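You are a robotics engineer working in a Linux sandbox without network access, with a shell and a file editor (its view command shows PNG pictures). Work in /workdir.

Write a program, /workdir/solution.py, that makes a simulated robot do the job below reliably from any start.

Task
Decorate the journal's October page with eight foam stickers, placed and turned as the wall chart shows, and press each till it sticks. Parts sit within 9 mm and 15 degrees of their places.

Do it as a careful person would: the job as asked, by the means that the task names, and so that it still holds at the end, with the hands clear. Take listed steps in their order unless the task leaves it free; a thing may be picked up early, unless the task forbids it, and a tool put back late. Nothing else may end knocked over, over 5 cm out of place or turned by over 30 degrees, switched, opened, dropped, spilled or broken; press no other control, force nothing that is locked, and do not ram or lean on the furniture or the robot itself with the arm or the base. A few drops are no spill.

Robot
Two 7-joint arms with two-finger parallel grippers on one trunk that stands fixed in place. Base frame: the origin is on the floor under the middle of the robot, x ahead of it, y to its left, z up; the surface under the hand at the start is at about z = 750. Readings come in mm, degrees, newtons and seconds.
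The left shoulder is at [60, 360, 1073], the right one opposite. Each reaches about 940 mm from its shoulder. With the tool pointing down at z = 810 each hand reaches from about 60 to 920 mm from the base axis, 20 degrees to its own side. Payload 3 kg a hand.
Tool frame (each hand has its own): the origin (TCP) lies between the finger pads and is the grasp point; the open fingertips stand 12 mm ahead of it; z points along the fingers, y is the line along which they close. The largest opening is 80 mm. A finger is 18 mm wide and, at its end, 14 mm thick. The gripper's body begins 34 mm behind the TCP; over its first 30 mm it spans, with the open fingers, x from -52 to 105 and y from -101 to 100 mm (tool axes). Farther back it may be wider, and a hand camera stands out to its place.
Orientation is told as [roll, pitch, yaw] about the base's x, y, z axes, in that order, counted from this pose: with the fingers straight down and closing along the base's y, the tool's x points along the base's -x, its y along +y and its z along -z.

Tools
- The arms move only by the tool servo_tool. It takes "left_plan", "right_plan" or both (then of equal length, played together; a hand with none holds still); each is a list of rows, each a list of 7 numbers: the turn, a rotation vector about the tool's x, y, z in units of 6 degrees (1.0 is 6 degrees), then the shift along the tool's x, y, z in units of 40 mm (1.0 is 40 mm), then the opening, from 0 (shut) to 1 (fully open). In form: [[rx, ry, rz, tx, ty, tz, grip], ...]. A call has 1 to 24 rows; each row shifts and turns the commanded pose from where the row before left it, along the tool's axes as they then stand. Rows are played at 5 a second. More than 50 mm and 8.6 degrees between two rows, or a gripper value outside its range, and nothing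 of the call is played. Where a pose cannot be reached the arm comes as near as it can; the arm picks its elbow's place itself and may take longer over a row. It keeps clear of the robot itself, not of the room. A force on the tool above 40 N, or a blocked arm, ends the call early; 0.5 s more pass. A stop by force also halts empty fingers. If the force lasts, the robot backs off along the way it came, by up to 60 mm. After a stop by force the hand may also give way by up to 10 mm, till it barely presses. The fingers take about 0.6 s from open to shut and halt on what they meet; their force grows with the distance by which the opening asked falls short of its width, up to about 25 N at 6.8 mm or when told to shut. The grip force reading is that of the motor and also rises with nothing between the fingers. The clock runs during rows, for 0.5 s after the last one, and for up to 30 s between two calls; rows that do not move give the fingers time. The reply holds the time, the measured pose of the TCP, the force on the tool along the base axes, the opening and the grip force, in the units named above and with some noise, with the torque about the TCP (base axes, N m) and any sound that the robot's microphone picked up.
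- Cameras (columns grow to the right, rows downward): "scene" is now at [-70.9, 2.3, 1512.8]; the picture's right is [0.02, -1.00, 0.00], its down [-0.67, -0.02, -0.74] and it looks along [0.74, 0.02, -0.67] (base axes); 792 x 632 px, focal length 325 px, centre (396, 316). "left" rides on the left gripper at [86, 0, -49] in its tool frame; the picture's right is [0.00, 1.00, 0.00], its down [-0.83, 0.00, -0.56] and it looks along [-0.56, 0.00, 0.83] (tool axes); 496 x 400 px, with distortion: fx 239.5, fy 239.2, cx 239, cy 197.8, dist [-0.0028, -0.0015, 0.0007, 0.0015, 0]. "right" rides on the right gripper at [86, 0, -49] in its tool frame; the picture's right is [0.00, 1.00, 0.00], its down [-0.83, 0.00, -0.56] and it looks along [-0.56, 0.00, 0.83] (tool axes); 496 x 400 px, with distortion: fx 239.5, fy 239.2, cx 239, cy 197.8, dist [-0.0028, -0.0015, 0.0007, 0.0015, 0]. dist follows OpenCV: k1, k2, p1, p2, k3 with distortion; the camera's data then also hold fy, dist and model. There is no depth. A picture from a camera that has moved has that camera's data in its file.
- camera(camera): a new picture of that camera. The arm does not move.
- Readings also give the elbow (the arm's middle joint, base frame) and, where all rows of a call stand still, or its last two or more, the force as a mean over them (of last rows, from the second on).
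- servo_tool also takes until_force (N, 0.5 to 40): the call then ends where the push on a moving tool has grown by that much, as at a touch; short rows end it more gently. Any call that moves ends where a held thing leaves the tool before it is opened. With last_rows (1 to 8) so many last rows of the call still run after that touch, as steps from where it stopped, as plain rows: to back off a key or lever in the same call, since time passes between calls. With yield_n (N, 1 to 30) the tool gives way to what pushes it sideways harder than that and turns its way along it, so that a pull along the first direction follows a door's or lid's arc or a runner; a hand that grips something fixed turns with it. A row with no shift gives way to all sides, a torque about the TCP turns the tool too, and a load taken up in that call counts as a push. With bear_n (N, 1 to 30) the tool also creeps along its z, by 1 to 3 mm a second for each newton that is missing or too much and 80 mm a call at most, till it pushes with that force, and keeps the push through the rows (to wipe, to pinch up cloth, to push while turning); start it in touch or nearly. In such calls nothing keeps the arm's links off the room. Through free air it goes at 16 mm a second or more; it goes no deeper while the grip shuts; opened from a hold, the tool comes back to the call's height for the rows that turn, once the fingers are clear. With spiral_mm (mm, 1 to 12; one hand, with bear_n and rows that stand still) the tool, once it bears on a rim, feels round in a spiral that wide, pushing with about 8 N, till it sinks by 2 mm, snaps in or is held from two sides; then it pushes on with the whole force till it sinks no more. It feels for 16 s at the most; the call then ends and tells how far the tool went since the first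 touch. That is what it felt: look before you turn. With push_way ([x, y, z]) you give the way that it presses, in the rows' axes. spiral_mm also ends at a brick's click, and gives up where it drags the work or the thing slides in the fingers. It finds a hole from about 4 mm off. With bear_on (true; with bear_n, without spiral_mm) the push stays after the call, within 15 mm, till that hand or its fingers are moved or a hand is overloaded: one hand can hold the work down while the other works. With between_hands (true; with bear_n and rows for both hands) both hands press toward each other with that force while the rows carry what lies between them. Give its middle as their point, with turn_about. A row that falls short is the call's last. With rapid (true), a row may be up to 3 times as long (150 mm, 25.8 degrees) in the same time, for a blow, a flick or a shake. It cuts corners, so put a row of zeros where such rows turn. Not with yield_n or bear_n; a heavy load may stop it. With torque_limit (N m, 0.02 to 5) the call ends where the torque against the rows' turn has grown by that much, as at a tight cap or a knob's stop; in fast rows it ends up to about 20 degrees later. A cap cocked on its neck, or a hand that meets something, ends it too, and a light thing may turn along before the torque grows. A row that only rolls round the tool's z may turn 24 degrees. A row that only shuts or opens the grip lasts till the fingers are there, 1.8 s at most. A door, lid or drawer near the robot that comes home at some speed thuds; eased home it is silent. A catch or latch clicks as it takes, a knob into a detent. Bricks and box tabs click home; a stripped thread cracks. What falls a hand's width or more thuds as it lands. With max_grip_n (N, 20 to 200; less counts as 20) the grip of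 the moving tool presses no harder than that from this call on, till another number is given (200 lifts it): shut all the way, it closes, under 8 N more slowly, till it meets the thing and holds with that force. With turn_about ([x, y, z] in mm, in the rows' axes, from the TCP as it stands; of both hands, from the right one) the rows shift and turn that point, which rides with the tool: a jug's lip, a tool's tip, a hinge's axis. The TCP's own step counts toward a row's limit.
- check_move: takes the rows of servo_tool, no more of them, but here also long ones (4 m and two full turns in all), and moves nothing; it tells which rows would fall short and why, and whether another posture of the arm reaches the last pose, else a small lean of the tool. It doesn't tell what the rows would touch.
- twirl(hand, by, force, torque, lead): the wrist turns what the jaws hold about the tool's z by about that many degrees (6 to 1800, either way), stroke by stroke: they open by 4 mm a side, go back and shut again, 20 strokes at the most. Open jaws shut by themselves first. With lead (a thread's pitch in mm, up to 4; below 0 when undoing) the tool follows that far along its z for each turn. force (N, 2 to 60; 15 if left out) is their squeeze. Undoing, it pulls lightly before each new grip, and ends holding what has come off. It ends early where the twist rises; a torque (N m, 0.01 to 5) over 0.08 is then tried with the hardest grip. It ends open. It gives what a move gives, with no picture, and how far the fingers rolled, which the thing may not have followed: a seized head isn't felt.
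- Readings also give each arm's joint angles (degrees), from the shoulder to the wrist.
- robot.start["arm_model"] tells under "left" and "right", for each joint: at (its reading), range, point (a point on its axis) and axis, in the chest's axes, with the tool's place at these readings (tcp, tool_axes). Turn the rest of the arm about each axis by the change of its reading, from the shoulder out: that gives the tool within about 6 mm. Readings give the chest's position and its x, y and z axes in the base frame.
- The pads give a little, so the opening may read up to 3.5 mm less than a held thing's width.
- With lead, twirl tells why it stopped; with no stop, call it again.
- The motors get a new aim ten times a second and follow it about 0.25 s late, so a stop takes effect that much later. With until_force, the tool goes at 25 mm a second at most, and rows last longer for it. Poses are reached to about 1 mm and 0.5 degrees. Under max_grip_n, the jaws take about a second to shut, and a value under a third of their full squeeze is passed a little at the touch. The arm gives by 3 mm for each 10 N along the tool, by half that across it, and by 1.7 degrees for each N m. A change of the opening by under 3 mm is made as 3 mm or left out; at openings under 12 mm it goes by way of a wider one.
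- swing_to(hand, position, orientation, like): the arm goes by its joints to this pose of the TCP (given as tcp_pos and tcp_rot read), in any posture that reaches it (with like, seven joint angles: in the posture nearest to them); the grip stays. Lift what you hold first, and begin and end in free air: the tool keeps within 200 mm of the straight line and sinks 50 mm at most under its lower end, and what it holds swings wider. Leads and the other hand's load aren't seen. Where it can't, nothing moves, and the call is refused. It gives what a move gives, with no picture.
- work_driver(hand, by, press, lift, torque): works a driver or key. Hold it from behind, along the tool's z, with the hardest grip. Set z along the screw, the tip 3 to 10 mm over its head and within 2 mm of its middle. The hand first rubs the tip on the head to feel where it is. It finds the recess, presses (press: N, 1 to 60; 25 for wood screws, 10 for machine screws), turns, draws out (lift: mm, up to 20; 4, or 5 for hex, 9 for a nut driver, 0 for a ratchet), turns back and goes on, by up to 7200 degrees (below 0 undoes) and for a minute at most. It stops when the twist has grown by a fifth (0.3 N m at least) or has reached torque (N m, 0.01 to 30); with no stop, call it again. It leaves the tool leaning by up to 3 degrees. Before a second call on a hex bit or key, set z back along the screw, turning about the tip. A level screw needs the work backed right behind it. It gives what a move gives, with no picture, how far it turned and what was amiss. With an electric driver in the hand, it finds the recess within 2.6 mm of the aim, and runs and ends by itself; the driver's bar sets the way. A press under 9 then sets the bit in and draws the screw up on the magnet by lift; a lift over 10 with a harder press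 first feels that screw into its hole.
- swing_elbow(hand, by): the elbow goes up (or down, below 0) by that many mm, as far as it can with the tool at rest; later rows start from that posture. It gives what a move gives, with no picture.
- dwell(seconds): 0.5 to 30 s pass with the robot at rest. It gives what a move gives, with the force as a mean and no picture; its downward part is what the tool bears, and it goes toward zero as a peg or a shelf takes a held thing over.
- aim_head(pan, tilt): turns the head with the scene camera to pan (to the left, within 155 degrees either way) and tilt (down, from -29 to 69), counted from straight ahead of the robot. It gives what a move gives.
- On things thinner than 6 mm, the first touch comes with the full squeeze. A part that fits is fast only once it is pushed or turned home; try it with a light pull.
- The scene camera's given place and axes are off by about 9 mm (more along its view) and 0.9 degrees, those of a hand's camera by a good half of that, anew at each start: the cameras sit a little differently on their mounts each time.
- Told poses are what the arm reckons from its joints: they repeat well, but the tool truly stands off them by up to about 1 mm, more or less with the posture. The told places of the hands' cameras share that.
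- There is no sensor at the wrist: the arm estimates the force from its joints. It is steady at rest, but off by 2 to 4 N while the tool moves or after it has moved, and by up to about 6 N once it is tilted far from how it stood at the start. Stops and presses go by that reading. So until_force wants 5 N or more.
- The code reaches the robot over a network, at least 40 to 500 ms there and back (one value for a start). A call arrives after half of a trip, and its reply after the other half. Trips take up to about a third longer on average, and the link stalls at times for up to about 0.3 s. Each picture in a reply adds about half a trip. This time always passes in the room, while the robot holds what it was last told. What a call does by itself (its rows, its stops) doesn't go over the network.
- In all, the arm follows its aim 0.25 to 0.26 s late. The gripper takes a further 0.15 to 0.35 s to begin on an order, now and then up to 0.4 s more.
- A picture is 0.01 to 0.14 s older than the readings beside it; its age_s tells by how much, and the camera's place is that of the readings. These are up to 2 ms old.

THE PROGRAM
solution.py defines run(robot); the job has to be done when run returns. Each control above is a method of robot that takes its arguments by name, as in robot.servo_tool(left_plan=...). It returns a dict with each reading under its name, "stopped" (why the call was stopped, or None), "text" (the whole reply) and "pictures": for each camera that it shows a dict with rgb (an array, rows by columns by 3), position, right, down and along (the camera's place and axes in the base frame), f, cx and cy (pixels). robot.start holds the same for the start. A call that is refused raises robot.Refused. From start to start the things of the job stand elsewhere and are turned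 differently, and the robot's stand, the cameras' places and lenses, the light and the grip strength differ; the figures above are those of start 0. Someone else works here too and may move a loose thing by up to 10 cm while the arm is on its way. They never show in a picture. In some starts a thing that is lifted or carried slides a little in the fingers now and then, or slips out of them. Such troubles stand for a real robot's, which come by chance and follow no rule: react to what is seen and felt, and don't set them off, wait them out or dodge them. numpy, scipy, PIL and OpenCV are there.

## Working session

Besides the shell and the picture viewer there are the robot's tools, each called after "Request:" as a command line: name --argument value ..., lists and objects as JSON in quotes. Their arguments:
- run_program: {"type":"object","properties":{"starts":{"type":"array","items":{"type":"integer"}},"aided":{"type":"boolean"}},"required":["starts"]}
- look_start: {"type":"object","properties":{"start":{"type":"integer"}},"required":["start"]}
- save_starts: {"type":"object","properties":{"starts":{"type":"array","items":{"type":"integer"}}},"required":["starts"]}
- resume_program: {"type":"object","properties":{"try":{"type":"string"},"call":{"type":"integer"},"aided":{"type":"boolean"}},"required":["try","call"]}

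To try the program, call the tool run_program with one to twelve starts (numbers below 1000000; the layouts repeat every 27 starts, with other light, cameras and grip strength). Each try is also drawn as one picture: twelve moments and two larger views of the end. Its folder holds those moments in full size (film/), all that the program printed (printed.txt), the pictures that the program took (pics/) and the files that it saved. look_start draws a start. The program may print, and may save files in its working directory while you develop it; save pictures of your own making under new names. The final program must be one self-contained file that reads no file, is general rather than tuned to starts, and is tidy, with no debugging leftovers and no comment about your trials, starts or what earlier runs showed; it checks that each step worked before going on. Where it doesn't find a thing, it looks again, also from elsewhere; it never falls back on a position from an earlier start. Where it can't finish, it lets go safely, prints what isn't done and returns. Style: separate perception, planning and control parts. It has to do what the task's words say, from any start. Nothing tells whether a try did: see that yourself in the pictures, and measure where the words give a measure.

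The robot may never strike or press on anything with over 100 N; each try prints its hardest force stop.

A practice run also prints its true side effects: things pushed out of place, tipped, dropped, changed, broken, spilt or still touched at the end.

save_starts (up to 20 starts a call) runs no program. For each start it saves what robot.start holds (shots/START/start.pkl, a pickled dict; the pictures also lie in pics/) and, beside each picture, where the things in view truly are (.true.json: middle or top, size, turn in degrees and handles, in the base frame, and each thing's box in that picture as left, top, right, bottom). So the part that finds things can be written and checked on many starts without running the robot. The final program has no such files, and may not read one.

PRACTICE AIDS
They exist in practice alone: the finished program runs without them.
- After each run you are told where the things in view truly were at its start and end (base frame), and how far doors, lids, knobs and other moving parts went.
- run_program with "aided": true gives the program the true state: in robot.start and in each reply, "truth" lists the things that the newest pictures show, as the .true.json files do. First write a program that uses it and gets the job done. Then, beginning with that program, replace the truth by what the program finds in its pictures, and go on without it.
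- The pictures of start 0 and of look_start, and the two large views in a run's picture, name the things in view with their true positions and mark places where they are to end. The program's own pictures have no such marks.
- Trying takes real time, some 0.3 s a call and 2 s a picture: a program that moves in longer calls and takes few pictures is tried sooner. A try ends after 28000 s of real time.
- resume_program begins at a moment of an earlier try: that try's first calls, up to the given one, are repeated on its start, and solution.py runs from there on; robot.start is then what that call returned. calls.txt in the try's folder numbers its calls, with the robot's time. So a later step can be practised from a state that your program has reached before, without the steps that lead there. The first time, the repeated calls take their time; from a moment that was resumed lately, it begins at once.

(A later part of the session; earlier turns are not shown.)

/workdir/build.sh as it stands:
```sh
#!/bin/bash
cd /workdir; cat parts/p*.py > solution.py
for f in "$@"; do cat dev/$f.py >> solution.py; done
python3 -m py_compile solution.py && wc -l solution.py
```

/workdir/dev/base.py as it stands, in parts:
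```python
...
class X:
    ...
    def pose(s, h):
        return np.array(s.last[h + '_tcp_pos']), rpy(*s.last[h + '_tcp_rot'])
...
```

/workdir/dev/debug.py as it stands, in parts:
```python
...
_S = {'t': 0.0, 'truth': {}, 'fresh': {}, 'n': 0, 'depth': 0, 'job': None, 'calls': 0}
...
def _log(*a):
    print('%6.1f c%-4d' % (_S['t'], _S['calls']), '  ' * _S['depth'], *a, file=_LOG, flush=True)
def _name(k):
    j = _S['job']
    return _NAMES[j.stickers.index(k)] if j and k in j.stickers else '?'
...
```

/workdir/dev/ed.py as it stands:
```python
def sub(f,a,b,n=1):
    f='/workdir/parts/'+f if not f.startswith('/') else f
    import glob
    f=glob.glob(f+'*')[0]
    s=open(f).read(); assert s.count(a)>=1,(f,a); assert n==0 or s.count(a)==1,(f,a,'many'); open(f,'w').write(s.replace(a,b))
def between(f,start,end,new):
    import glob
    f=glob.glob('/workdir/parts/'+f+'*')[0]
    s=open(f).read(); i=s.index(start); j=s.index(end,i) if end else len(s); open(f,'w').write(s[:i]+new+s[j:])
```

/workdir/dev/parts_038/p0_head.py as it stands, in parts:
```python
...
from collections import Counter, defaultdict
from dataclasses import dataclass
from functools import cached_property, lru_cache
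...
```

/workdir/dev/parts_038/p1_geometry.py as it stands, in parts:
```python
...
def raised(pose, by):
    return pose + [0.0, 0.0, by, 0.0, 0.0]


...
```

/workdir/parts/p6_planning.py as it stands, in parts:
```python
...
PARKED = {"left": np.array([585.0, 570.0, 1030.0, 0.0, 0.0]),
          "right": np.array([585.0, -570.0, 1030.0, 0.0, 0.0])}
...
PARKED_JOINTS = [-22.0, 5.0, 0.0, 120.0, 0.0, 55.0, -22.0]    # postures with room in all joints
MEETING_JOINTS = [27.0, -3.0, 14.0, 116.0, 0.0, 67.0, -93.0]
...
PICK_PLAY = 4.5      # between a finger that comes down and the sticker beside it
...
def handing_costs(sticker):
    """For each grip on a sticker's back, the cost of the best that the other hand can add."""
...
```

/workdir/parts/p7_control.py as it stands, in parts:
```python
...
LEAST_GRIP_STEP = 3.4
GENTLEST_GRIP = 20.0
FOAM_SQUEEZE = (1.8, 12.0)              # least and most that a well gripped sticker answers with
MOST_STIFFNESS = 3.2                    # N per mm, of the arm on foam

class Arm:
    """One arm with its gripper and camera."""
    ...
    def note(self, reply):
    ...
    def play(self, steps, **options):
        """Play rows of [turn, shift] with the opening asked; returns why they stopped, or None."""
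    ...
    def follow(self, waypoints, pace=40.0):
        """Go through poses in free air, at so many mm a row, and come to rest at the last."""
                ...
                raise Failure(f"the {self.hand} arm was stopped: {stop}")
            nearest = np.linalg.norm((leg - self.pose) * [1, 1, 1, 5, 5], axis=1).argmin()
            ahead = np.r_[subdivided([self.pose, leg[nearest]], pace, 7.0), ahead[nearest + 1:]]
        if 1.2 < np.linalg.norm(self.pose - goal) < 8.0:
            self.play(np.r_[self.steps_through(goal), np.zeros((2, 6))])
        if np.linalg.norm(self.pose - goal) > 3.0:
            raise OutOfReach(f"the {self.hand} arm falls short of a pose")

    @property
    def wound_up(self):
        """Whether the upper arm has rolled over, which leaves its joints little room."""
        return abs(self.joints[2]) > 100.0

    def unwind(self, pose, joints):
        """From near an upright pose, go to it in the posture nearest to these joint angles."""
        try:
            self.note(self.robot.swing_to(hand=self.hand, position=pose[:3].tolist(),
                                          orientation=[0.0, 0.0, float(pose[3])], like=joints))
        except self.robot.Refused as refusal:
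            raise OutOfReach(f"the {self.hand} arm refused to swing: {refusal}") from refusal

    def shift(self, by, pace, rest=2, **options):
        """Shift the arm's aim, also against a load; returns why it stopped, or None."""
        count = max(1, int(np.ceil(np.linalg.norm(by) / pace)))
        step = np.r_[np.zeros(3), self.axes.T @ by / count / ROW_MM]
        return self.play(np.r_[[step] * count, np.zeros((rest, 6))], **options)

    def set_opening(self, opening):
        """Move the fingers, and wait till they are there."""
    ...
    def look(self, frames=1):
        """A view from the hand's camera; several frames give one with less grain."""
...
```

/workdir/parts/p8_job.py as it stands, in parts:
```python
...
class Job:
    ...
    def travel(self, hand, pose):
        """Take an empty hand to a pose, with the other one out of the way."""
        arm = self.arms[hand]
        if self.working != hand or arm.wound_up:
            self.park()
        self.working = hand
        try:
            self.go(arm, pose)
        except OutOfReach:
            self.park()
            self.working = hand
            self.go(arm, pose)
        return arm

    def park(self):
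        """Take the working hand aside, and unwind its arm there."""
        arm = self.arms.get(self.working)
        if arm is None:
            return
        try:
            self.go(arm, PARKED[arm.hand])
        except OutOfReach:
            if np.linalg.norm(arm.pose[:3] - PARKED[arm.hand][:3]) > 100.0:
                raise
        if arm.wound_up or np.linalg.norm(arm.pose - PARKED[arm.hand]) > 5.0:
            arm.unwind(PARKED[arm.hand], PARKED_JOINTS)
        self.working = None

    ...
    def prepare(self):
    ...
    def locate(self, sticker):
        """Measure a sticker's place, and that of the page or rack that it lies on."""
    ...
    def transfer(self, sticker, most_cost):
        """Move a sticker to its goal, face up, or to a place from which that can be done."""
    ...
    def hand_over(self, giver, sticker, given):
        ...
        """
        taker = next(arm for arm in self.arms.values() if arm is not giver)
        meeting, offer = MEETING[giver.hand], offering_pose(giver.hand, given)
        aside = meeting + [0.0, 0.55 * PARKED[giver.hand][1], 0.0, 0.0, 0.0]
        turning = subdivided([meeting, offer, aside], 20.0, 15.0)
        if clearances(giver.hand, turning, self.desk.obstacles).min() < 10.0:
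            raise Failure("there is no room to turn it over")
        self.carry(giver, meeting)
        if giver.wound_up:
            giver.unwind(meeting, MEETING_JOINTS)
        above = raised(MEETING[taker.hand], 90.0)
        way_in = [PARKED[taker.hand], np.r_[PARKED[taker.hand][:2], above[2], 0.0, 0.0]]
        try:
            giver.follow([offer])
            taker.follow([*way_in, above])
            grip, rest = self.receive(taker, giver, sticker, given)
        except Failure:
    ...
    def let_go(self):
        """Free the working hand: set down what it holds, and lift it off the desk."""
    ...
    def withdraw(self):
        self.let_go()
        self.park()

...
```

Request:
run_program --starts '[2012,2015]' --aided true

```text
start 2012: the program ran to its end; ended at 1246 s after 619 calls; force stops 2, the hardest at 40 N; side effects: none; picture: runs/043_start2012/film.png
truly, at the start (base frame, mm): foam ice cream sticker middle [851.0, 14.0, 780.0], turned -89.0 degrees; foam donut sticker middle [721.0, 67.0, 780.0], turned -89.0 degrees; foam ice lolly sticker middle [781.0, 68.0, 780.0], turned -89.0 degrees; foam macaron sticker middle [849.0, 69.0, 780.0], turned -89.0 degrees; foam cupcake sticker middle [724.0, -45.0, 780.0], turned -89.0 degrees; foam cheesecake sticker middle [783.0, 12.0, 780.0], turned -89.0 degrees; foam chocolate cake sticker middle [784.0, -44.0, 780.0], turned -89.0 degrees; foam strawberry sticker middle [723.0, 11.0, 780.0], turned -89.0 degrees; magenta gel pen cap middle [658.0, 203.0, 885.0], turned 67.0 degrees; black fineliner cap middle [669.0, 179.0, 879.0], turned 64.0 degrees; pink highlighter cap middle [675.0, 235.0, 866.0], turned 77.0 degrees; thermal printer design dial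 middle [629.0, -152.0, 807.0], turned to -0.0 degrees (shut -45.0, open 45.0); thermal printer power switch middle [625.0, -199.0, 805.0], slid to 0.0 (shut 0.0, open 10.0); blue fineliner cap middle [693.0, 168.0, 879.0], turned 82.0 degrees; print key middle [627.0, -180.0, 802.0], slid to -0.0 (shut 0.0, open 2.0); grey fineliner cap middle [704.0, 247.0, 879.0], turned 170.0 degrees
truly, at the end (base frame, mm): foam ice cream sticker middle [851.0, 14.0, 780.0], turned -89.0 degrees; foam donut sticker middle [439.0, 124.0, 752.0], turned -51.0 degrees; foam ice lolly sticker middle [374.0, 104.0, 752.0], turned 55.0 degrees; foam macaron sticker middle [849.0, 70.0, 780.0], turned -89.0 degrees; foam cupcake sticker middle [536.0, -307.0, 752.0], turned 139.0 degrees; foam cheesecake sticker middle [795.0, 38.0, 771.0], turned -73.0 degrees; foam chocolate cake sticker middle [784.0, -44.0, 780.0], turned -89.0 degrees; foam strawberry sticker middle [722.0, 11.0, 780.0], turned -89.0 degrees; macaron sticker middle [563.0, 579.0, 761.0], turned -91.0 degrees; cheesecake sticker middle [557.0, 618.0, 762.0], turned -94.0 degrees; ice cream sticker middle [617.0, 586.0, 758.0], turned -94.0 degrees; sticker book cover middle [570.0, 595.0, 757.0], turned to -0.0 degrees (shut 0.0, open 175.0); tracker page fold middle [607.0, 522.0, 758.0], turned to 0.9 degrees (shut 0.0, open 60.0); sticker book middle [570.0, 595.0, 753.0], turned -94.0 degrees; sticker pack middle [633.0, 609.0, 757.0], turned -94.0 degrees; cupcake sticker middle [558.0, 648.0, 762.0], turned -94.0 degrees
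truly, parts that move: thermal printer design dial turns from -45 (shut) to 45 (open) degrees: -0 at the start, -0 to -0 on the way, -0 at the end; thermal printer power switch slides from 0 (shut) to 10 (open) mm: 0 at the start, 0 to 0 on the way, 0 at the end; print key slides from 0 (shut) to 2 (open) mm: -0 at the start, -0 to -0 on the way, -0 at the end; sticker sheet fold turns from 0 (shut) to 70 (open) degrees: 0 at the start, 0 to 0 on the way, 0 at the end; sticker pack end flap turns from 0 (shut) to 178 (open) degrees: -0 at the start, -0 to -0 on the way, -0 at the end; sticker book cover turns from 0 (shut) to 175 (open) degrees: -0 at the start, -0 to -0 on the way, -0 at the end; tracker page fold turns from 0 (shut) to 60 (open) degrees: 0.9 at the start, 0 to 0.9 on the way, 0.9 at the end; thermal printer lid turns from 0 (shut) to 105 (open) degrees: -0 at the start, -0 to -0 on the way, -0 at the end

start 2015: the program ran to its end; ended at 1308 s after 618 calls; force stops 0; side effects: none; picture: runs/043_start2015/film.png
truly, at the start (base frame, mm): foam ice cream sticker middle [824.0, -183.0, 780.0], turned -91.0 degrees; foam donut sticker middle [696.0, -125.0, 780.0], turned -91.0 degrees; foam ice lolly sticker middle [756.0, -126.0, 780.0], turned -91.0 degrees; foam macaron sticker middle [824.0, -127.0, 780.0], turned -91.0 degrees; foam cupcake sticker middle [695.0, -237.0, 780.0], turned -91.0 degrees; foam cheesecake sticker middle [756.0, -182.0, 780.0], turned -91.0 degrees; foam chocolate cake sticker middle [755.0, -238.0, 780.0], turned -91.0 degrees; foam strawberry sticker middle [696.0, -181.0, 780.0], turned -91.0 degrees; thermal printer design dial middle [629.0, -352.0, 807.0], turned to -0.0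 degrees (shut -45.0, open 45.0); pencil middle [560.0, -200.0, 754.0], turned -12.0 degrees; magenta gel pen cap middle [658.0, 3.0, 885.0], turned 67.0 degrees; print key middle [627.0, -380.0, 802.0], slid to -0.0 (shut 0.0, open 2.0); thermal printer power switch middle [625.0, -399.0, 805.0], slid to 0.0 (shut 0.0, open 10.0); purple pen cap middle [558.0, -140.0, 755.0], turned 31.0 degrees; black fineliner cap middle [669.0, -21.0, 879.0], turned 64.0 degrees; pink highlighter cap middle [675.0, 35.0, 866.0], turned 77.0 degrees
truly, at the end (base frame, mm): foam ice cream sticker middle [824.0, -183.0, 780.0], turned -91.0 degrees; foam donut sticker middle [696.0, -125.0, 780.0], turned -91.0 degrees; foam ice lolly sticker middle [551.0, 100.0, 759.0], turned 113.0 degrees; foam macaron sticker middle [824.0, -127.0, 780.0], turned -91.0 degrees; foam cupcake sticker middle [669.0, 55.0, 757.0], turned 153.0 degrees; foam cheesecake sticker middle [457.0, 1.0, 752.0], turned -87.0 degrees; foam chocolate cake sticker middle [755.0, -238.0, 780.0], turned -91.0 degrees; foam strawberry sticker middle [577.0, 182.0, 759.0], turned -90.0 degrees; star sticker sheet middle [600.0, 590.0, 750.0], turned -97.0 degrees; washi tape roll middle [535.0, 518.0, 757.0], turned -20.0 degrees; thermal printer power switch middle [625.0, -399.0, 805.0], slid to 0.0 (shut 0.0, open 10.0); cupcake sticker middle [558.0, 448.0, 762.0], turned -94.0 degrees; print key middle [627.0, -380.0, 802.0], slid to -0.0 (shut 0.0, open 2.0); donut sticker middle [606.0, 441.0, 759.0], turned -94.0 degrees; washi tape roll middle [715.0, 585.0, 757.0], turned -90.0 degrees; cheesecake sticker middle [557.0, 418.0, 762.0], turned -94.0 degrees
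truly, parts that move: thermal printer design dial turns from -45 (shut) to 45 (open) degrees: -0 at the start, -0 to -0 on the way, -0 at the end; print key slides from 0 (shut) to 2 (open) mm: -0 at the start, -0 to -0 on the way, -0 at the end; thermal printer power switch slides from 0 (shut) to 10 (open) mm: 0 at the start, 0 to 0 on the way, 0 at the end; thermal printer lid turns from 0 (shut) to 105 (open) degrees: -0 at the start, -0 to -0 on the way, -0 at the end; tracker page fold turns from 0 (shut) to 60 (open) degrees: 0 at the start, 0 to 1.8 on the way, 1.8 at the end; tracker page fold turns from 0 (shut) to 60 (open) degrees: -0.6 at the start, -0.7 to -0.6 on the way, -0.7 at the end; tracker page fold turns from 0 (shut) to 60 (open) degrees: 0 at the start, 0 to 0 on the way, 0 at the end; october page turns from 0 (shut) to 178 (open) degrees: -0 at the start, -0 to -0 on the way, -0 at the end
```

```bash
cd /workdir; cat runs/043_start201[25]/fin.txt; for s in 2012 2015; do echo == $s; grep "!!\|STOP" runs/043_start$s/log.txt | grep -v "left the tool" | cut -c1-250; done
```

```text
ice l: t69 flip off 284.1 32 | t230 flip off 127.9 1 | FAIL(it slipped out of the fingers) t338 NO off 350.8 165 | 
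donut: FAIL(the other hand didn't get hold of it) t440 flip off 391.4 50 | t540 flip off 142.1 60 | FAIL(it slipped out of the fingers) t652 NO off 321.0 39 | 
cupca: FAIL(the other hand didn't get hold of it) LOST 0 | 
chees: FAIL(the fingers didn't get hold of it) t998 NO off 406.8 9 | FAIL(the fingers didn't get hold of it) t1057 NO off 403.7 6 | FAIL(the fingers didn't get hold of it) LOST 90 | 
cupca: FAIL(it slipped out of the fingers) t73 flip off 189.0 81 | FAIL(no grip on it is within reach and clear ) t278 NO off 190.7 78 | FAIL(no grip on it is within reach and clear ) t283 NO off 190.7 75 | 
ice l: t292 flip off 129.8 3 | t465 flip off 128.7 32 | t570 flip off 130.4 4 | 
straw: t668 flip off 51.7 68 | FAIL(it wasn't where it had been seen) t819 NO off 52.2 69 | t847 flip off 2.3 1 | 
chees: FAIL(the right arm refused to swing: it found) t964 NO off 148.2 9 | FAIL(the right arm refused to swing: it found) t1069 NO off 146.7 3 | FAIL(the right arm refused to swing: it found) t1186 NO off 146.2 3 | 
== 2012
 418.6 c190       !! lay Failure it slipped out of the fingers
 418.6 c190     !! transfer Failure it slipped out of the fingers
 504.2 c234         !! receive Failure the other hand didn't get hold of it
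 524.6 c240       !! hand_over Failure the other hand didn't get hold of it
 524.6 c240     !! transfer Failure the other hand didn't get hold of it
 750.4 c348       !! lay Failure it slipped out of the fingers
 750.4 c348     !! transfer Failure it slipped out of the fingers
 897.3 c417         !! receive Failure the other hand didn't get hold of it
 917.3 c423       !! hand_over Failure the other hand didn't get hold of it
 917.3 c423     !! transfer Failure the other hand didn't get hold of it
 991.9 c481     !! hunt Impasse it wasn't found
 991.9 c481   !! locate Impasse it wasn't found
1032.6 c498       !! pick Failure the fingers didn't get hold of it
1032.6 c498     !! transfer Failure the fingers didn't get hold of it
1089.6 c522       STOP stopped in row 6 (left hand): the force on the tool passed its limit a left pose [ 803.5   24.3  774.8 -182.2   14. ] F [ 1.2  1.2 -1.9] open 44.0 asked 44.5 sq 0.1 elbow [  19   68    8   57  -19   42 -147]
1099.0 c528       !! pick Failure the fingers didn't get hold of it
1099.0 c528     !! transfer Failure the fingers didn't get hold of it
1143.3 c549       STOP stopped in row 1 (left hand): the force on the tool passed its limit a left pose [804.5  30.4 774.9   0.7 -13.9] F [-1.6 -0.1  3.4] open 48.4 asked 24.2 sq 4.4 elbow [ 35  69 -18  57  15  42  21]
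1152.5 c555       !! pick Failure the fingers didn't get hold of it
1152.5 c555     !! transfer Failure the fingers didn't get hold of it
1239.1 c615     !! hunt Impasse it wasn't found
1239.1 c615   !! locate Impasse it wasn't found
== 2015
 203.4 c106       !! lay Failure it slipped out of the fingers
 203.4 c106     !! transfer Failure it slipped out of the fingers
 277.6 c156     !! transfer Impasse no grip on it is within reach and clear of other things
 282.8 c159     !! transfer Impasse no grip on it is within reach and clear of other things
 830.9 c421       !! last_look Failure it wasn't where it had been seen
 830.9 c421       !! pick Failure it wasn't where it had been seen
 830.9 c421     !! transfer Failure it wasn't where it had been seen
 993.3 c498       !! unwind OutOfReach the right arm refused to swing: it found no way there; nothing moved
 993.3 c498       !! hand_over OutOfReach the right arm refused to swing: it found no way there; nothing moved
 993.3 c498     !! transfer OutOfReach the right arm refused to swing: it found no way there; nothing moved
1108.6 c541       !! unwind OutOfReach the right arm refused to swing: it found no way there; nothing moved
1108.6 c541       !! hand_over OutOfReach the right arm refused to swing: it found no way there; nothing moved
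1108.6 c541     !! transfer OutOfReach the right arm refused to swing: it found no way there; nothing moved
1224.5 c585       !! unwind OutOfReach the right arm refused to swing: it found no way there; nothing moved
1224.5 c585       !! hand_over OutOfReach the right arm refused to swing: it found no way there; nothing moved
1224.5 c585     !! transfer OutOfReach the right arm refused to swing: it found no way there; nothing moved
```

```bash
cd /workdir && f=runs/043_start2012/log.txt; c(){ awk -v a=$2 -v b=$3 '$1>=a && $1<=b' $1 | sed 's/F \[[^]]*\]//; s/  */ /g' | cut -c1-210; }; c $f 375 420; echo; c $f 478 526; echo; c $f 715 752; echo; c $f 872 920
```

```text
 381.4 c173 receive right left ice lolly <x-1.0 y2.5 yaw348 t0 d0.0 o30.1 w30.1 c0.4>
 382.6 c175 offer expected (458.7 2.8 1122.8 393.1) seen ('(459.6 3.0 1122.8 32.9)', 0.67) TRUE back [461.0, 3.0, 1120.0] yaw 143.0 tilt 180
 382.6 c175 plan [21.57 [[1.17 right <x0.2 y1.7 yaw114 t0 d5.0 o36.1 w32.9 c0.7>] (427.0 150.1 754.0 -29.8)]]
 391.0 c178 feel_down [ 458.8 4.5 1125.8 146.9 0. ] 14.00 -> False right pose [ 459.1 4.9 1125.6 146.7 -0.1] open 45.2 asked 45.1 sq 0.0 elbow [ 20 -3 21 114 1 69 -105]
 393.2 c179 STOP stopped in row 4 (right hand): the held thing left the tool; the comma right pose [ 459.6 4.8 1125.7 146.7 -0.1] open 22.4 asked 26.9 sq 23.0 elbow [ 20 -3 21 114 1 69 -105]
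 393.8 c180 STOP stopped in row 1 (left hand): the held thing left the tool; the comman right pose [ 459.4 4.8 1125.6 146.7 -0.1] open 28.2 asked 26.9 sq 5.4 elbow [ 20 -3 21 114 1 69 -105]
 398.1 c183 squeeze_to 26.9: !22.4/23.0 !28.2/5.4 27.6/6.9 27.6/6.7 27.6/6.9
 398.1 c183 grip 32.90 6.00 -> True right pose [ 459.4 4.7 1125.6 146.7 -0.1] open 27.6 asked 26.9 sq 6.9 elbow [ 20 -3 21 114 1 69 -105]
 399.9 c184 STOP stopped in row 4 (right hand): the held thing left the tool; the comma left pose [ 459.4 0.1 1110.7 -134.9 -179.8] open 38.9 asked 39.1 sq 0.1 elbow [ 5 49 30 119 122 152 -125]
 418.6 c190 lay right ice lolly <x0.2 y1.7 yaw114 t0 d5.0 o36.1 w32.9 c0.7> (-180.0 -180.0 -3.0 -30.0)
 418.6 c190 !! lay Failure it slipped out of the fingers
 418.6 c190 !! transfer Failure it slipped out of the fingers
 418.6 c190 let_go

 483.7 c222 receive left right donut <x-0.5 y-0.2 yaw114 t0 d0.0 o28.9 w28.9 c0.3>
 485.0 c224 offer expected (460.8 0.6 1121.8 429.3) seen ('(458.9 -1.1 1121.8 66.0)', 0.56) TRUE back [460.0, 1.0, 1121.0] yaw 157.0 tilt 180
 485.0 c224 plan [2.46 [[0.54 left <x1.5 y-0.3 yaw156 t0 d5.0 o36.5 w33.4 c0.1>] (542.5 310.4 761.0 30.2)]]
 493.1 c227 feel_down [ 459.8 0.2 1124.8 -138. 0. ] 14.00 -> False left pose [ 460.7 0.2 1125.5 -138. -0.1] open 45.8 asked 45.5 sq 0.1 elbow [ 20 -3 20 114 1 68 -97]
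 495.3 c228 STOP stopped in row 3 (left hand): the held thing left the tool; the comman left pose [ 460.8 -0. 1125.5 -138.1 -0.2] open 26.9 asked 27.4 sq 2.9 elbow [ 20 -3 20 114 1 68 -97]
 500.0 c231 squeeze_to 27.4: !26.9/2.9 27.7/0.1 27.7/0.0 27.7/0.0
 504.2 c234 squeeze_to 24.0: 23.8/0.0 23.8/0.0 23.8/0.0
 504.2 c234 grip 33.43 6.00 -> False left pose [ 460.9 -0.1 1125.2 -138.2 -0.2] open 23.8 asked 24.0 sq 0.0 elbow [ 20 -3 20 114 1 68 -97]
 504.2 c234 !! receive Failure the other hand didn't get hold of it
 524.6 c240 !! hand_over Failure the other hand didn't get hold of it
 524.6 c240 !! transfer Failure the other hand didn't get hold of it
 524.6 c240 let_go

 715.7 c327 STOP stopped in row 3 (right hand): the held thing left the tool; the comma right pose [ 459.6 -1.7 1126.2 137.2 0. ] open 18.8 asked 22.9 sq 24.4 elbow [ -1 -5 41 115 4 68 -98]
 716.5 c328 STOP stopped in row 2 (left hand): the held thing left the tool; the comman right pose [ 459.7 -1.6 1126.2 137.2 0. ] open 22.7 asked 22.9 sq 9.5 elbow [ -1 -5 41 115 4 68 -98]
 717.5 c329 STOP stopped in row 3 (left hand): the held thing left the tool; the comman right pose [ 459.8 -1.6 1126.5 137.3 0. ] open 23.3 asked 22.9 sq 3.5 elbow [ -1 -5 41 115 4 68 -98]
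 718.8 c330 STOP stopped in row 5 (right hand): the held thing left the tool; the comma right pose [ 459.9 -1.6 1126.5 137.4 0. ] open 18.6 asked 22.9 sq 23.1 elbow [ -1 -5 41 115 4 69 -98]
 719.6 c331 STOP stopped in row 2 (left hand): the held thing left the tool; the comman right pose [ 459.9 -1.5 1126.5 137.5 0. ] open 24.8 asked 22.9 sq 8.0 elbow [ -1 -5 41 115 4 69 -98]
 720.7 c332 STOP stopped in row 2 (right hand): the held thing left the tool; the comma right pose [ 459.8 -1.7 1126.5 137.3 0. ] open 19.8 asked 22.9 sq 26.8 elbow [ -1 -5 41 115 4 69 -98]
 721.7 c333 STOP stopped in row 2 (left hand): the held thing left the tool; the comman right pose [ 459.9 -1.5 1126.5 137.4 0. ] open 25.0 asked 22.9 sq 7.9 elbow [ -1 -5 41 115 4 69 -98]
 723.1 c334 STOP stopped in row 2 (right hand): the held thing left the tool; the comma right pose [ 459.8 -1.7 1126.5 137.4 0. ] open 19.7 asked 22.9 sq 26.7 elbow [ -1 -5 41 115 4 69 -98]
 724.2 c335 STOP stopped in row 2 (left hand): the held thing left the tool; the comman right pose [ 459.9 -1.6 1126.5 137.6 0. ] open 25.8 asked 22.9 sq 11.1 elbow [ -1 -5 41 115 4 69 -98]
 725.0 c336 STOP stopped in row 2 (right hand): the held thing left the tool; the comma right pose [ 459.8 -1.7 1126.4 137.5 0. ] open 23.2 asked 22.9 sq 7.5 elbow [ -1 -5 41 115 4 69 -98]
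 726.3 c337 STOP stopped in row 2 (left hand): the held thing left the tool; the comman right pose [ 459.8 -1.7 1126.4 137.5 0. ] open 25.4 asked 22.9 sq 9.4 elbow [ -1 -5 41 115 4 69 -98]
 727.2 c338 STOP stopped in row 2 (right hand): the held thing left the tool; the comma right pose [ 459.7 -1.9 1126.5 137.5 0. ] open 20.0 asked 22.9 sq 27.4 elbow [ -1 -5 41 115 4 69 -98]
 728.2 c339 STOP stopped in row 2 (left hand): the held thing left the tool; the comman right pose [ 459.7 -1.8 1126.6 137.6 0. ] open 24.7 asked 22.9 sq 18.8 elbow [ -1 -5 41 115 4 69 -98]
 729.1 c340 STOP stopped in row 2 (right hand): the held thing left the tool; the comma right pose [ 459.7 -2. 1126.6 137.5 0.1] open 20.2 asked 22.9 sq 29.1 elbow [ -1 -5 41 115 4 69 -98]
 730.2 c341 STOP stopped in row 2 (left hand): the held thing left the tool; the comman right pose [ 459.8 -1.8 1126.8 137.5 0.1] open 24.0 asked 22.9 sq 4.0 elbow [ -1 -5 41 115 3 69 -98]
 730.2 c341 squeeze_to 22.9: !18.8/24.4 !22.7/9.5 !23.3/3.5 !18.6/23.1 !24.8/8.0 !19.8/26.8 !25.0/7.9 !19.7/26.7 !25.8/11.1 !23.2/7.5 !25.4/9.4 !20.0/27.4 !24.7/18.8 !20.2/29.1 !24.0/4.0
 730.2 c341 grip 28.90 6.00 -> True right pose [ 459.8 -1.8 1126.8 137.5 0.1] open 24.0 asked 22.9 sq 4.0 elbow [ -1 -5 41 115 3 69 -98]
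 731.8 c342 STOP stopped in row 6 (right hand): the held thing left the tool; the comma left pose [ 459.3 -0.8 1109.7 -135.8 -180.2] open 43.0 asked 42.5 sq 0.2 elbow [ 10 47 25 119 129 155 -121]
 750.4 c348 lay right donut <x-0.5 y0.2 yaw66 t0 d5.0 o31.9 w28.9 c-1.0> (-180.0 -180.0 -3.0 0.0)
 750.4 c348 !! lay Failure it slipped out of the fingers
 750.4 c348 !! transfer Failure it slipped out of the fingers
 750.4 c348 let_go

 875.5 c405 receive right left cupcake <x3.1 y0.6 yaw12 t20 d0.0 o25.5 w25.3 c1.9>
 876.8 c407 offer expected (457.6 -2.4 1124.9 56.8) seen ('(457.7 -1.7 1124.9 59.2)', 0.63) TRUE back [457.0, 0.0, 1122.0] yaw 128.0 tilt 180
 876.8 c407 plan [13.08 [[2.44 right <x0.8 y-0.2 yaw78 t0 d5.0 o34.3 w31.3 c-0.6>] (386.5 147.6 754.0 30.4)]]
 886.8 c410 feel_down [ 458.2 -1.2 1127.9 137.2 0. ] 14.00 -> False right pose [ 458.4 -1.2 1127.1 137.2 -0.2] open 43.8 asked 43.3 sq 0.0 elbow [ 8 -5 32 115 3 69 -97]
 888.9 c411 STOP stopped in row 3 (right hand): the held thing left the tool; the comma right pose [ 459. -1. 1126.9 137.2 -0.2] open 21.8 asked 25.3 sq 26.2 elbow [ 8 -5 32 115 3 69 -97]
 893.1 c414 squeeze_to 25.3: !21.8/26.2 24.4/0.0 24.4/0.0 24.4/0.1
 897.3 c417 squeeze_to 21.9: 21.4/0.0 21.4/0.0 21.4/0.1
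 897.3 c417 grip 31.33 6.00 -> False right pose [ 458.9 -1. 1126.8 137.2 -0.2] open 21.4 asked 21.9 sq 0.1 elbow [ 8 -5 32 115 3 69 -97]
 897.3 c417 !! receive Failure the other hand didn't get hold of it
 917.3 c423 !! hand_over Failure the other hand didn't get hold of it
 917.3 c423 !! transfer Failure the other hand didn't get hold of it
 917.3 c423 let_go
```

```bash
cd /workdir && f=runs/043_start2015/log.txt; c(){ awk -v a=$2 -v b=$3 '$1>=a && $1<=b' $1 | sed 's/F \[[^]]*\]//; s/  */ /g' | cut -c1-210; }; c $f 160 278; echo; c $f 960 995;  c $f 1069 1110
```

```text
 165.4 c89 receive left right cupcake <x3.4 y0.8 yaw12 t25 d0.0 o25.4 w25.3 c2.4>
 166.6 c91 offer expected (457.3 2.4 1124.4 327.0) seen ('(455.4 2.4 1124.4 -33.1)', 0.64) TRUE back [458.0, 3.0, 1124.0] yaw 38.0 tilt 180
 166.6 c91 plan [2.50 [[2.50 left <x0.8 y-0.2 yaw258 t0 d5.0 o34.1 w31.2 c-1.0>] None]]
 176.0 c94 feel_down [ 456. 1.7 1127.4 -135.1 0. ] 14.00 -> False left pose [ 456.4 1.5 1127.6 -135.4 -0.1] open 43.0 asked 43.1 sq 0.1 elbow [ -1 -5 42 114 3 69 -96]
 178.8 c95 STOP stopped in row 7 (left hand): the held thing left the tool; the comman left pose [ 455.9 1.3 1127.9 -135.5 0.1] open 25.6 asked 25.2 sq 8.4 elbow [ -1 -5 42 115 3 69 -96]
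 180.3 c96 STOP stopped in row 3 (right hand): the held thing left the tool; the comma left pose [ 455.5 0.9 1128.6 -135.7 0.1] open 26.3 asked 25.2 sq 2.5 elbow [ -1 -5 42 114 3 69 -96]
 181.7 c97 STOP stopped in row 3 (left hand): the held thing left the tool; the comman left pose [ 455. 1.4 1128.4 -135.7 0.1] open 24.1 asked 25.2 sq 3.0 elbow [ -1 -5 41 115 4 69 -96]
 185.6 c100 squeeze_to 25.2: !25.6/8.4 !26.3/2.5 !24.1/3.0 23.9/1.9 23.9/2.0 23.8/2.2
 185.6 c100 grip 31.16 6.00 -> True left pose [ 455.1 1.4 1128.4 -135.7 0.1] open 23.8 asked 25.2 sq 2.2 elbow [ -1 -5 41 115 4 69 -96]
 203.4 c106 lay left cupcake <x0.8 y-0.2 yaw258 t0 d5.0 o34.1 w31.2 c-1.0> (-78.0 46.9 4.0 0.0)
 203.4 c106 !! lay Failure it slipped out of the fingers
 203.4 c106 !! transfer Failure it slipped out of the fingers
 203.4 c106 let_go
 212.2 c111 note_rack View (750.3 -175.9 778.0 -0.3) -> None (750.3 -175.9 778.0 -0.3) rails [-54.5 5.4 73.7]
 212.2 c111 hunt cupcake
 217.7 c117 confirm relief (420.2 4.0 761.0 -154.1) -> [None []] 
 219.6 c120 confirm relief (418.4 3.0 754.0 -154.2) -> [None []] 
 248.4 c133 confirm tint (863.9 -292.3 821.6 -136.4 lean 16 32) -> [None [View View]] 
 252.6 c136 confirm relief (846.9 -221.5 711.8 85.6 lean -16 37) -> [None []] 
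 255.6 c139 confirm relief (645.9 -241.6 754.0 7.3) -> [None []] 
 265.4 c148 confirm relief (671.6 51.8 754.0 82.3) -> [None [View View]] 
 277.6 c156 confirm relief (670.5 53.0 761.0 82.3) -> [(670.4 52.0 754.0 80.5) [View View]] 
 277.6 c156 note_litter [View View] [670.4 52. ] 80.00 -> None 793
 277.6 c156 locate cupcake -> (670.4 52.0 754.0 80.5) off [188.97 80.80] TRUE back [669.0, 55.0, 757.0] yaw 158.0 tilt 160
 277.6 c156 transfer cupcake inf
 277.6 c156 plan [inf [[inf left <x6.0 y-1.1 yaw0 t0 d0.0 o26.6 w26.6 c9.3>] None]]
 277.6 c156 !! transfer Impasse no grip on it is within reach and clear of other things
 277.6 c156 let_go

 963.9 c486 note_rack View (751.1 -174.6 778.0 -0.3) -> None (751.0 -176.0 778.0 -0.3) rails [-54.5 5.4 73.7]
 963.9 c486 locate cheesecake -> (756.8 -182.5 782.0 -0.6) off [390.06 0.27] TRUE (756.6 -181.4 782.0 -1.0) tilt 0 err(hand axes) [-1. -0.4] 0
 963.9 c486 transfer cheesecake inf
 963.9 c486 plan [7.76 [[7.76 right <x-0.6 y1.4 yaw126 t0 d0.0 o21.7 w21.7 c0.9>] None]]
 963.9 c486 pick right cheesecake <x-0.6 y1.4 yaw126 t0 d0.0 o21.7 w21.7 c0.9>
 973.7 c489 last_look right cheesecake [7.00 12.00] -> (756.8 -182.2 782.0 -0.9) TRUE back [756.0, -182.0, 780.0] yaw -91.0 tilt 0
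 978.4 c491 feel_down [ 756.3 -180.7 790.1 125.1 0. ] 11.00 -> False right pose [ 755.7 -180.6 789.2 125. -0.2] open 32.6 asked 30.7 sq 0.1 elbow [-15 61 40 80 -44 55 -88]
 980.3 c492 STOP stopped in row 3 (right hand): the held thing left the tool; the comma right pose [ 755.7 -180.8 789.5 125. -0.2] open 13.3 asked 17.2 sq 37.8 elbow [-15 61 40 80 -44 55 -89]
 985.1 c495 squeeze_to 17.2: !13.3/37.8 18.0/5.7 18.0/5.5 18.0/5.2
 985.1 c495 grip 21.66 4.50 -> True right pose [ 755.7 -180.8 789.5 125. -0.2] open 18.0 asked 17.2 sq 5.2 elbow [-15 61 40 80 -44 55 -89]
 986.6 c496 hand_over right cheesecake <x-0.6 y1.4 yaw126 t0 d0.0 o21.7 w21.7 c0.9>
 993.3 c498 !! unwind OutOfReach the right arm refused to swing: it found no way there; nothing moved
 993.3 c498 !! hand_over OutOfReach the right arm refused to swing: it found no way there; nothing moved
 993.3 c498 !! transfer OutOfReach the right arm refused to swing: it found no way there; nothing moved
 993.3 c498 let_go
1087.9 c532 last_look right cheesecake [7.00 12.00] -> (460.9 -1.9 754.0 8.3) TRUE back [460.0, -2.0, 752.0] yaw -81.0 tilt 0
1097.2 c535 feel_down [460.1 0.1 763.8 140.3 14. ] 28.00 4.50 -> True right pose [461.2 -0.8 763.7 140.5 14. ] open 32.0 asked 30.5 sq 0.1 elbow [ -93 -41 142 127 26 22 -109]
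1099.1 c536 STOP stopped in row 4 (right hand): the held thing left the tool; the comma right pose [461.2 -0.7 763.7 140.5 14. ] open 13.5 asked 17.0 sq 32.2 elbow [ -93 -41 142 127 26 22 -109]
1103.0 c539 squeeze_to 17.0: !13.5/32.2 17.8/4.5 17.8/5.1 17.8/5.4
1103.0 c539 grip 21.47 4.50 -> True right pose [461.2 -0.7 763.8 140.5 14. ] open 17.8 asked 17.0 sq 5.4 elbow [ -93 -41 142 127 26 22 -109]
1104.6 c540 hand_over right cheesecake <x-0.5 y2.1 yaw132 t14 d0.0 o21.5 w21.5 c1.8>
1108.6 c541 !! unwind OutOfReach the right arm refused to swing: it found no way there; nothing moved
1108.6 c541 !! hand_over OutOfReach the right arm refused to swing: it found no way there; nothing moved
1108.6 c541 !! transfer OutOfReach the right arm refused to swing: it found no way there; nothing moved
1108.6 c541 let_go
```

```bash
cd /workdir && grep -c "unwind" runs/043_start2012/log.txt; grep -h -A12 " receive [lr]" runs/042_start2013/log.txt | grep "squeeze_to" | cut -c1-200 | sed 's/  */ /g'; cat > dev/e25.py <<'EOF'

def run(robot):
    job = Job(robot)
    for arm in job.arms.values():
        arm.follow([raised(arm.pose, max(1050.0 - arm.pose[2], 0.0)), PARKED[arm.hand]])
    def st(a): return '%s %s' % (np.int32(a.pose), np.int32(a.joints))
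    g = job.arms['right']
    for M in ([460, 0, 1110], [500, 0, 1110], [470, 70, 1110], [530, 0, 1130]):
        m = np.r_[M, 135.0, 0.0]
        for low in ([461, 0, 830, 140, 14], [756, -181, 960, 125, 0]):
            try:
                g.follow([np.r_[low[:2], 1000, low[3:]], np.array(low, float)]); a = st(g)
                g.follow([m], 25.0); b = st(g); r = ''
                if g.wound_up:
                    try: g.unwind(m, MEETING_JOINTS); r = 'swung ' + st(g)
                    except Failure as e: r = 'REFUSED'
                try: g.follow([m + [0, 0, 0, 0, -180]]); u = st(g)
                except Failure as e: u = 'SHORT ' + st(g)
                _log(a, '|', b, r, '|', u)
                g.follow([m]); g.follow([PARKED['right']])
            except Failure as e: _log('FAIL', e, st(g))
            g.unwind(PARKED['right'], PARKED_JOINTS)
EOF
./build.sh debug e25
```

```text
1
 210.7 c96 squeeze_to 26.3: 27.4/5.7 27.4/6.1 27.4/6.0
 314.9 c138 squeeze_to 26.8: 28.1/7.5 28.1/7.3 28.1/7.2
 422.3 c180 squeeze_to 23.9: 25.2/5.5 25.2/5.5 25.2/5.2
 604.4 c252 squeeze_to 17.6: 18.7/9.1 18.7/9.7 18.7/9.9
 709.2 c295 squeeze_to 17.6: 19.1/9.5 19.1/9.5 19.1/8.7
 820.9 c339 squeeze_to 36.8: 37.4/5.6 37.4/5.7 37.4/6.3
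1000.8 c410 squeeze_to 35.5: 36.0/4.2 36.0/4.2 36.0/3.9
1114.4 c455 squeeze_to 35.5: 36.0/4.4 36.0/4.3 36.0/4.0
1420.9 c574 squeeze_to 25.2: !22.3/27.4 26.6/7.0 26.6/7.5 26.6/7.7
1525.2 c618 squeeze_to 23.2: !23.4/5.4 23.4/5.7 23.4/5.3 23.4/5.1
1651.6 c667 squeeze_to 25.2: !33.8/0.0 26.6/6.4 26.6/6.5 26.6/6.7
2419 solution.py
```

Request:
run_program --starts '[2015]' --aided true

```text
start 2015: the program ran to its end; ended at 266 s after 86 calls; force stops 0; side effects: none; picture: runs/044_start2015/film.png
truly, at the start (base frame, mm): foam ice cream sticker middle [824.0, -183.0, 780.0], turned -91.0 degrees; foam donut sticker middle [696.0, -125.0, 780.0], turned -91.0 degrees; foam ice lolly sticker middle [756.0, -126.0, 780.0], turned -91.0 degrees; foam macaron sticker middle [824.0, -127.0, 780.0], turned -91.0 degrees; foam cupcake sticker middle [695.0, -237.0, 780.0], turned -91.0 degrees; foam cheesecake sticker middle [756.0, -182.0, 780.0], turned -91.0 degrees; foam chocolate cake sticker middle [755.0, -238.0, 780.0], turned -91.0 degrees; foam strawberry sticker middle [696.0, -181.0, 780.0], turned -91.0 degrees; thermal printer design dial middle [629.0, -352.0, 807.0], turned to -0.0 degrees (shut -45.0, open 45.0); pencil middle [560.0, -200.0, 754.0], turned -12.0 degrees; magenta gel pen cap middle [658.0, 3.0, 885.0], turned 67.0 degrees; print key middle [627.0, -380.0, 802.0], slid to -0.0 (shut 0.0, open 2.0); thermal printer power switch middle [625.0, -399.0, 805.0], slid to 0.0 (shut 0.0, open 10.0); purple pen cap middle [558.0, -140.0, 755.0], turned 31.0 degrees; black fineliner cap middle [669.0, -21.0, 879.0], turned 64.0 degrees; pink highlighter cap middle [675.0, 35.0, 866.0], turned 77.0 degrees
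truly, at the end (base frame, mm): foam ice cream sticker middle [824.0, -183.0, 780.0], turned -91.0 degrees; foam donut sticker middle [696.0, -125.0, 780.0], turned -91.0 degrees; foam ice lolly sticker middle [756.0, -126.0, 780.0], turned -91.0 degrees; foam macaron sticker middle [824.0, -127.0, 780.0], turned -91.0 degrees; foam cupcake sticker middle [695.0, -237.0, 780.0], turned -91.0 degrees; foam cheesecake sticker middle [756.0, -182.0, 780.0], turned -91.0 degrees; foam chocolate cake sticker middle [755.0, -238.0, 780.0], turned -91.0 degrees; foam strawberry sticker middle [696.0, -181.0, 780.0], turned -91.0 degrees; blue star sticker middle [598.0, 573.0, 750.0], turned -97.0 degrees; star sticker sheet middle [600.0, 590.0, 750.0], turned -97.0 degrees; washi tape roll middle [535.0, 518.0, 757.0], turned -20.0 degrees; red star sticker middle [637.0, 568.0, 750.0], turned -97.0 degrees; thermal printer power switch middle [625.0, -399.0, 805.0], slid to 0.0 (shut 0.0, open 10.0); green star sticker middle [641.0, 602.0, 750.0], turned -97.0 degrees; cupcake sticker middle [558.0, 448.0, 762.0], turned -94.0 degrees; print key middle [627.0, -380.0, 802.0], slid to -0.0 (shut 0.0, open 2.0)
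truly, parts that move: thermal printer design dial turns from -45 (shut) to 45 (open) degrees: -0 at the start, -0 to -0 on the way, -0 at the end; print key slides from 0 (shut) to 2 (open) mm: -0 at the start, -0 to -0 on the way, -0 at the end; thermal printer power switch slides from 0 (shut) to 10 (open) mm: 0 at the start, 0 to 0 on the way, 0 at the end; october page turns from 0 (shut) to 178 (open) degrees: -0 at the start, -0 to -0 on the way, -0 at the end; blank page turns from 0 (shut) to 178 (open) degrees: -0 at the start, -0 to -0 on the way, -0 at the end
```

```bash
cd /workdir && sed 's/F \[[^]]*\]//; s/  */ /g' runs/044_start2015/log.txt | grep -v "^[ 0-9.]*c[0-9]* unwind \[585" | cut -c1-330; grep unwind runs/043_start2012/log.txt | cut -c1-250
```

```text
 24.6 c7 [460 0 829 140 13] [ 30 22 12 128 -36 32 -66] | [ 460 0 1110 134 0] [ 21 -3 20 116 1 66 -93] | [ 460 0 1110 135 -179] [ 0 53 36 117 115 147 -129]
 39.0 c11 unwind [ 585. -570. 1030. 0. 0.] [-22.00 5.00 0.00 120.00 0.00 55.00 -22.00] -> None right pose [ 585.1 -569.3 1030.2 0.2 0.1] open 79.9 asked 79.9 sq 0.0 elbow [-21 5 0 118 0 56 -21]
 57.5 c17 [ 756 -181 959 125 0] [ -1 38 21 82 -14 62 -103] | [ 459 0 1110 135 0] [ 5 -3 36 116 2 67 -95] | [ 460 0 1110 135 -180] [ -11 62 48 116 103 137 -133]
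 72.0 c21 unwind [ 585. -570. 1030. 0. 0.] [-22.00 5.00 0.00 120.00 0.00 55.00 -22.00] -> None right pose [ 584.9 -569.7 1030.2 -0.1 0.1] open 79.9 asked 79.9 sq 0.1 elbow [-28 5 6 118 0 56 -21]
 91.1 c27 [461 0 830 140 14] [ 13 25 29 127 -47 37 -59] | [ 500 0 1110 134 0] [ -2 2 41 110 -1 67 -94] | [ 500 0 1109 135 -180] [ -19 75 58 110 94 124 -129]
 105.6 c31 unwind [ 585. -570. 1030. 0. 0.] [-22.00 5.00 0.00 120.00 0.00 55.00 -22.00] -> None right pose [ 585.1 -569.3 1030.2 -0.1 0. ] open 79.9 asked 79.9 sq 0.1 elbow [-24 5 2 118 0 56 -21]
 123.7 c37 [ 755 -181 960 124 0] [ -3 38 23 82 -16 62 -101] | [ 500 0 1109 134 0] [ 2 3 38 109 -2 68 -94] | [ 500 0 1110 135 -179] [ -16 70 54 110 99 129 -129]
 138.0 c41 unwind [ 585. -570. 1030. 0. 0.] [-22.00 5.00 0.00 120.00 0.00 55.00 -22.00] -> None right pose [ 584.7 -569.6 1030.3 0.1 -0.2] open 79.9 asked 79.9 sq 0.1 elbow [-27 5 5 118 0 56 -21]
 156.9 c47 [462 0 829 139 13] [ 18 24 24 127 -43 35 -62] | [ 470 69 1109 135 0] [ 11 7 37 104 -5 68 -85] | [ 469 69 1109 134 -180] [ -9 75 58 105 97 124 -135]
 171.1 c51 unwind [ 585. -570. 1030. 0. 0.] [-22.00 5.00 0.00 120.00 0.00 55.00 -22.00] -> None right pose [ 585.2 -570.5 1029.6 0.3 0.2] open 79.9 asked 79.9 sq 0.0 elbow [-24 5 2 117 0 56 -21]
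 189.8 c57 [ 755 -181 960 124 0] [ -3 39 24 81 -16 63 -101] | [ 471 69 1109 135 0] [ 8 8 40 104 -5 69 -84] | [ 469 70 1109 134 -179] [ -10 77 59 104 95 122 -134]
 204.1 c61 unwind [ 585. -570. 1030. 0. 0.] [-22.00 5.00 0.00 120.00 0.00 55.00 -22.00] -> None right pose [ 584.6 -569.8 1030.1 -0.3 0. ] open 79.9 asked 79.9 sq 0.1 elbow [-25 5 4 118 0 56 -21]
 222.0 c66 [461 0 829 140 13] [ 17 25 25 127 -44 35 -61] | [ 529 0 1130 135 0] [ 3 6 35 102 -4 71 -94] | [ 530 0 1130 134 -180] [ -17 71 57 107 101 125 -125]
 236.2 c70 unwind [ 585. -570. 1030. 0. 0.] [-22.00 5.00 0.00 120.00 0.00 55.00 -22.00] -> None right pose [ 584.4 -569.5 1030.6 -0.2 0. ] open 79.9 asked 79.9 sq 0.1 elbow [-25 5 3 118 0 56 -21]
 253.3 c75 [ 755 -180 959 125 0] [ -2 38 22 81 -15 62 -102] | [ 530 0 1129 135 0] [ 4 6 34 103 -4 71 -94] | [ 530 0 1129 134 -180] [ -18 71 58 107 100 125 -125]
 266.4 c78 unwind [ 585. -570. 1030. 0. 0.] [-22.00 5.00 0.00 120.00 0.00 55.00 -22.00] -> None right pose [ 584.9 -570.1 1030.2 0.2 -0.1] open 79.9 asked 79.9 sq 0.1 elbow [-25 5 4 118 0 56 -21]
 152.5 c80         unwind [ 460.    0. 1110. -135.    0.] [27.00 -3.00 14.00 116.00 0.00 67.00 -93.00] -> None left pose [ 459.5   -0.7 1111.  -135.2    0.2] F [-0.1  1.  -0.9] open 25.6 asked 25.8 sq 3.8 elbow [ 26  -3  15 116   0  67 -93]
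```

```bash
cd /workdir && python3 - <<'EOF'
import glob,re,collections
R=collections.defaultdict(lambda:[0,0,0,0])
for f in glob.glob('runs/0[34]*/log.txt'):
    s=int(f.split('start')[1].split('/')[0])
    for l in open(f):
        if 'squeeze_to' in l:
            v=[float(x.split('/')[1]) for x in l.split(':')[1].split()]
            R[s][0]+=1; R[s][1]+=max(v)>18; R[s][2]+=l.count('!')>2
        if '!! lay' in l and 'slipped' in l: R[s][3]+=1
print(' '.join('%d:%d/%d/%d/s%d'%(s,*v) for s,v in sorted(R.items())))
EOF
```

```text
2012:39/5/2/s2 2013:27/2/0/s0 2015:19/7/4/s1 2017:0/0/0/s2 2019:0/0/0/s1 3011:24/10/0/s9 4000:27/14/0/s4 4002:27/2/0/s1 4005:0/0/0/s1 4011:24/3/0/s0 4012:20/1/0/s0 4016:21/4/0/s0
```

```bash
cd /workdir && cat > /tmp/ed2.py <<'EOF'
exec(open('/workdir/dev/ed.py').read())
between('p7','    def unwind(self, pose, joints):','    def shift(self','''    def unwind(self, pose, joints):
        """If it can be done, swing to a near upright pose, in the posture nearest to some joints."""
        with suppress(self.robot.Refused):
            self.note(self.robot.swing_to(hand=self.hand, position=pose[:3].tolist(),
                                          orientation=[0.0, 0.0, float(pose[3])], like=joints))

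''')
sub('p0','from dataclasses','from contextlib import suppress\nfrom dataclasses')
sub('p7','''    @property
    def wound_up(self):
        """Whether the upper arm has rolled over, which leaves its joints little room."""
        return abs(self.joints[2]) > 100.0
''','''    @property
    def winding(self):
        """How far the upper arm has rolled, which takes room from its joints."""
        return abs(self.joints[2])
''')
sub('p7','GENTLEST_GRIP = 20.0\n','GENTLEST_GRIP = 20.0\nMOST_WINDING = 100.0\n')
sub('p8','self.working != hand or arm.wound_up:','self.working != hand or arm.winding > MOST_WINDING:')
sub('p8','if arm.wound_up or np.linalg','if arm.winding > 30.0 or np.linalg')
sub('p8','if giver.wound_up:','if giver.winding > 60.0:')
EOF
python3 /tmp/ed2.py; sed -n '/def unwind/,/def shift/p' parts/p7*; cat > dev/e24.py <<'EOF'

_V = {'v': 'A', 'series': None}
_VARIANTS = 'ABCD'
_n3 = Arm.note
def _n4(self, reply):
    _n3(self, reply)
    if _V['series'] is not None:
        t, g = _V['t'], _V['g']
        _V['series'].append('%s%.1f/%.0f,%.1f/%.0f' % ('!' + reply['stopped'].split('(')[1][0] if reply['stopped'] else '', reply[t + '_grip_width'], reply[t + '_grasp_force'], reply[g + '_grip_width'], reply[g + '_grasp_force']))
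Arm.note = _n4
_recv, _grip, _ho = Job.receive, Arm.grip, Job.hand_over
def _r2(self, taker, giver, sticker, given):
    def tr():
        taker.look(); t = _S['fresh'].get('foam %s sticker' % _name(sticker)); return t and '[z%d t%d]' % (t['centre'][2], t['tilt'])
    def grip(arm, width, squash):
        v = _V['v']; _V.update(t=taker.hand, g=giver.hand, series=['w%.1f,%.1f' % (width, given.width)])
        try:
            if v in 'BD': giver.set_opening(giver.asked_opening + 3.2); _V['series'].append(str(tr()))
            if v in 'CD':
                arm.asked_opening = width - squash; arm.play(np.zeros((7, 6)), max_grip_n=GENTLEST_GRIP)
                giver.set_opening(given.span + 2 * PICK_PLAY)
            ok = _grip(arm, width, squash); _V['series'].append(str(tr()))
            if ok:
                giver.set_opening(given.span + 2 * PICK_PLAY); arm.play(np.zeros((2, 6))); _V['series'].append(str(tr()))
            _V['res'] = 'ok' if ok and arm.holding else 'late' if ok else 'miss'
            print('   ', v, _V['res'], _name(sticker)[:6], *_V['series'], file=_V['out'], flush=True)
            return ok
        finally: _V['series'] = None
    Arm.grip = grip
    try: return _recv(self, taker, giver, sticker, given)
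    finally: Arm.grip = _grip
Job.receive = _r2
def run(robot):
    global places_to_look
    job = Job(robot); job.prepare(); desk = job.desk; out = open('fin.txt', 'w'); _V['out'] = open('ser.txt', 'w')
    rng = np.random.default_rng(int(abs(robot.start['left_tcp_pos'][0]) * 10) + len(_VARIANTS)); n = rng.integers(12)
    places_to_look = lambda middle, old=places_to_look: old(middle)[:1]
    todo = 14
    for i in rng.permutation(8):
        k = job.stickers[i]; face, back = k.face, k.back; print(_name(k)[:5], end=': ', file=out)
        for attempt in range(4):
            if not todo: break
            try:
                if not attempt: job.locate(k)
                was = k.up; t0 = _S['t']; _V['v'] = _VARIANTS[n % len(_VARIANTS)]; _V['res'] = ''
                try:
                    for m in range(3):
                        if k.up is face: k.face, k.back = back, face
                        handing_costs.cache_clear()
                        job.transfer(k, np.inf)
                        k.face, k.back = face, back
                        if k.up is not was: break
                        job.locate(k)
                except Failure as f:
                    print('FAIL(%s)' % str(f)[:25], end=' ', file=out, flush=True); job.let_go()
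                finally: k.face, k.back = face, back
                if _V['res']: n += 1; todo -= 1
                print('t%.0f %s %s' % (t0, _V['v'], _V['res']), end=' | ', file=out, flush=True)
                job.locate(k)
            except Failure as f:
                print('LOST', end=' | ', file=out, flush=True); job.let_go(); break
        print(file=out, flush=True)
    job.withdraw()
EOF
./build.sh debug e24
```

```text
    def unwind(self, pose, joints):
        """If it can be done, swing to a near upright pose, in the posture nearest to some joints."""
        with suppress(self.robot.Refused):
            self.note(self.robot.swing_to(hand=self.hand, position=pose[:3].tolist(),
                                          orientation=[0.0, 0.0, float(pose[3])], like=joints))

    def shift(self, by, pace, rest=2, **options):
2460 solution.py
```

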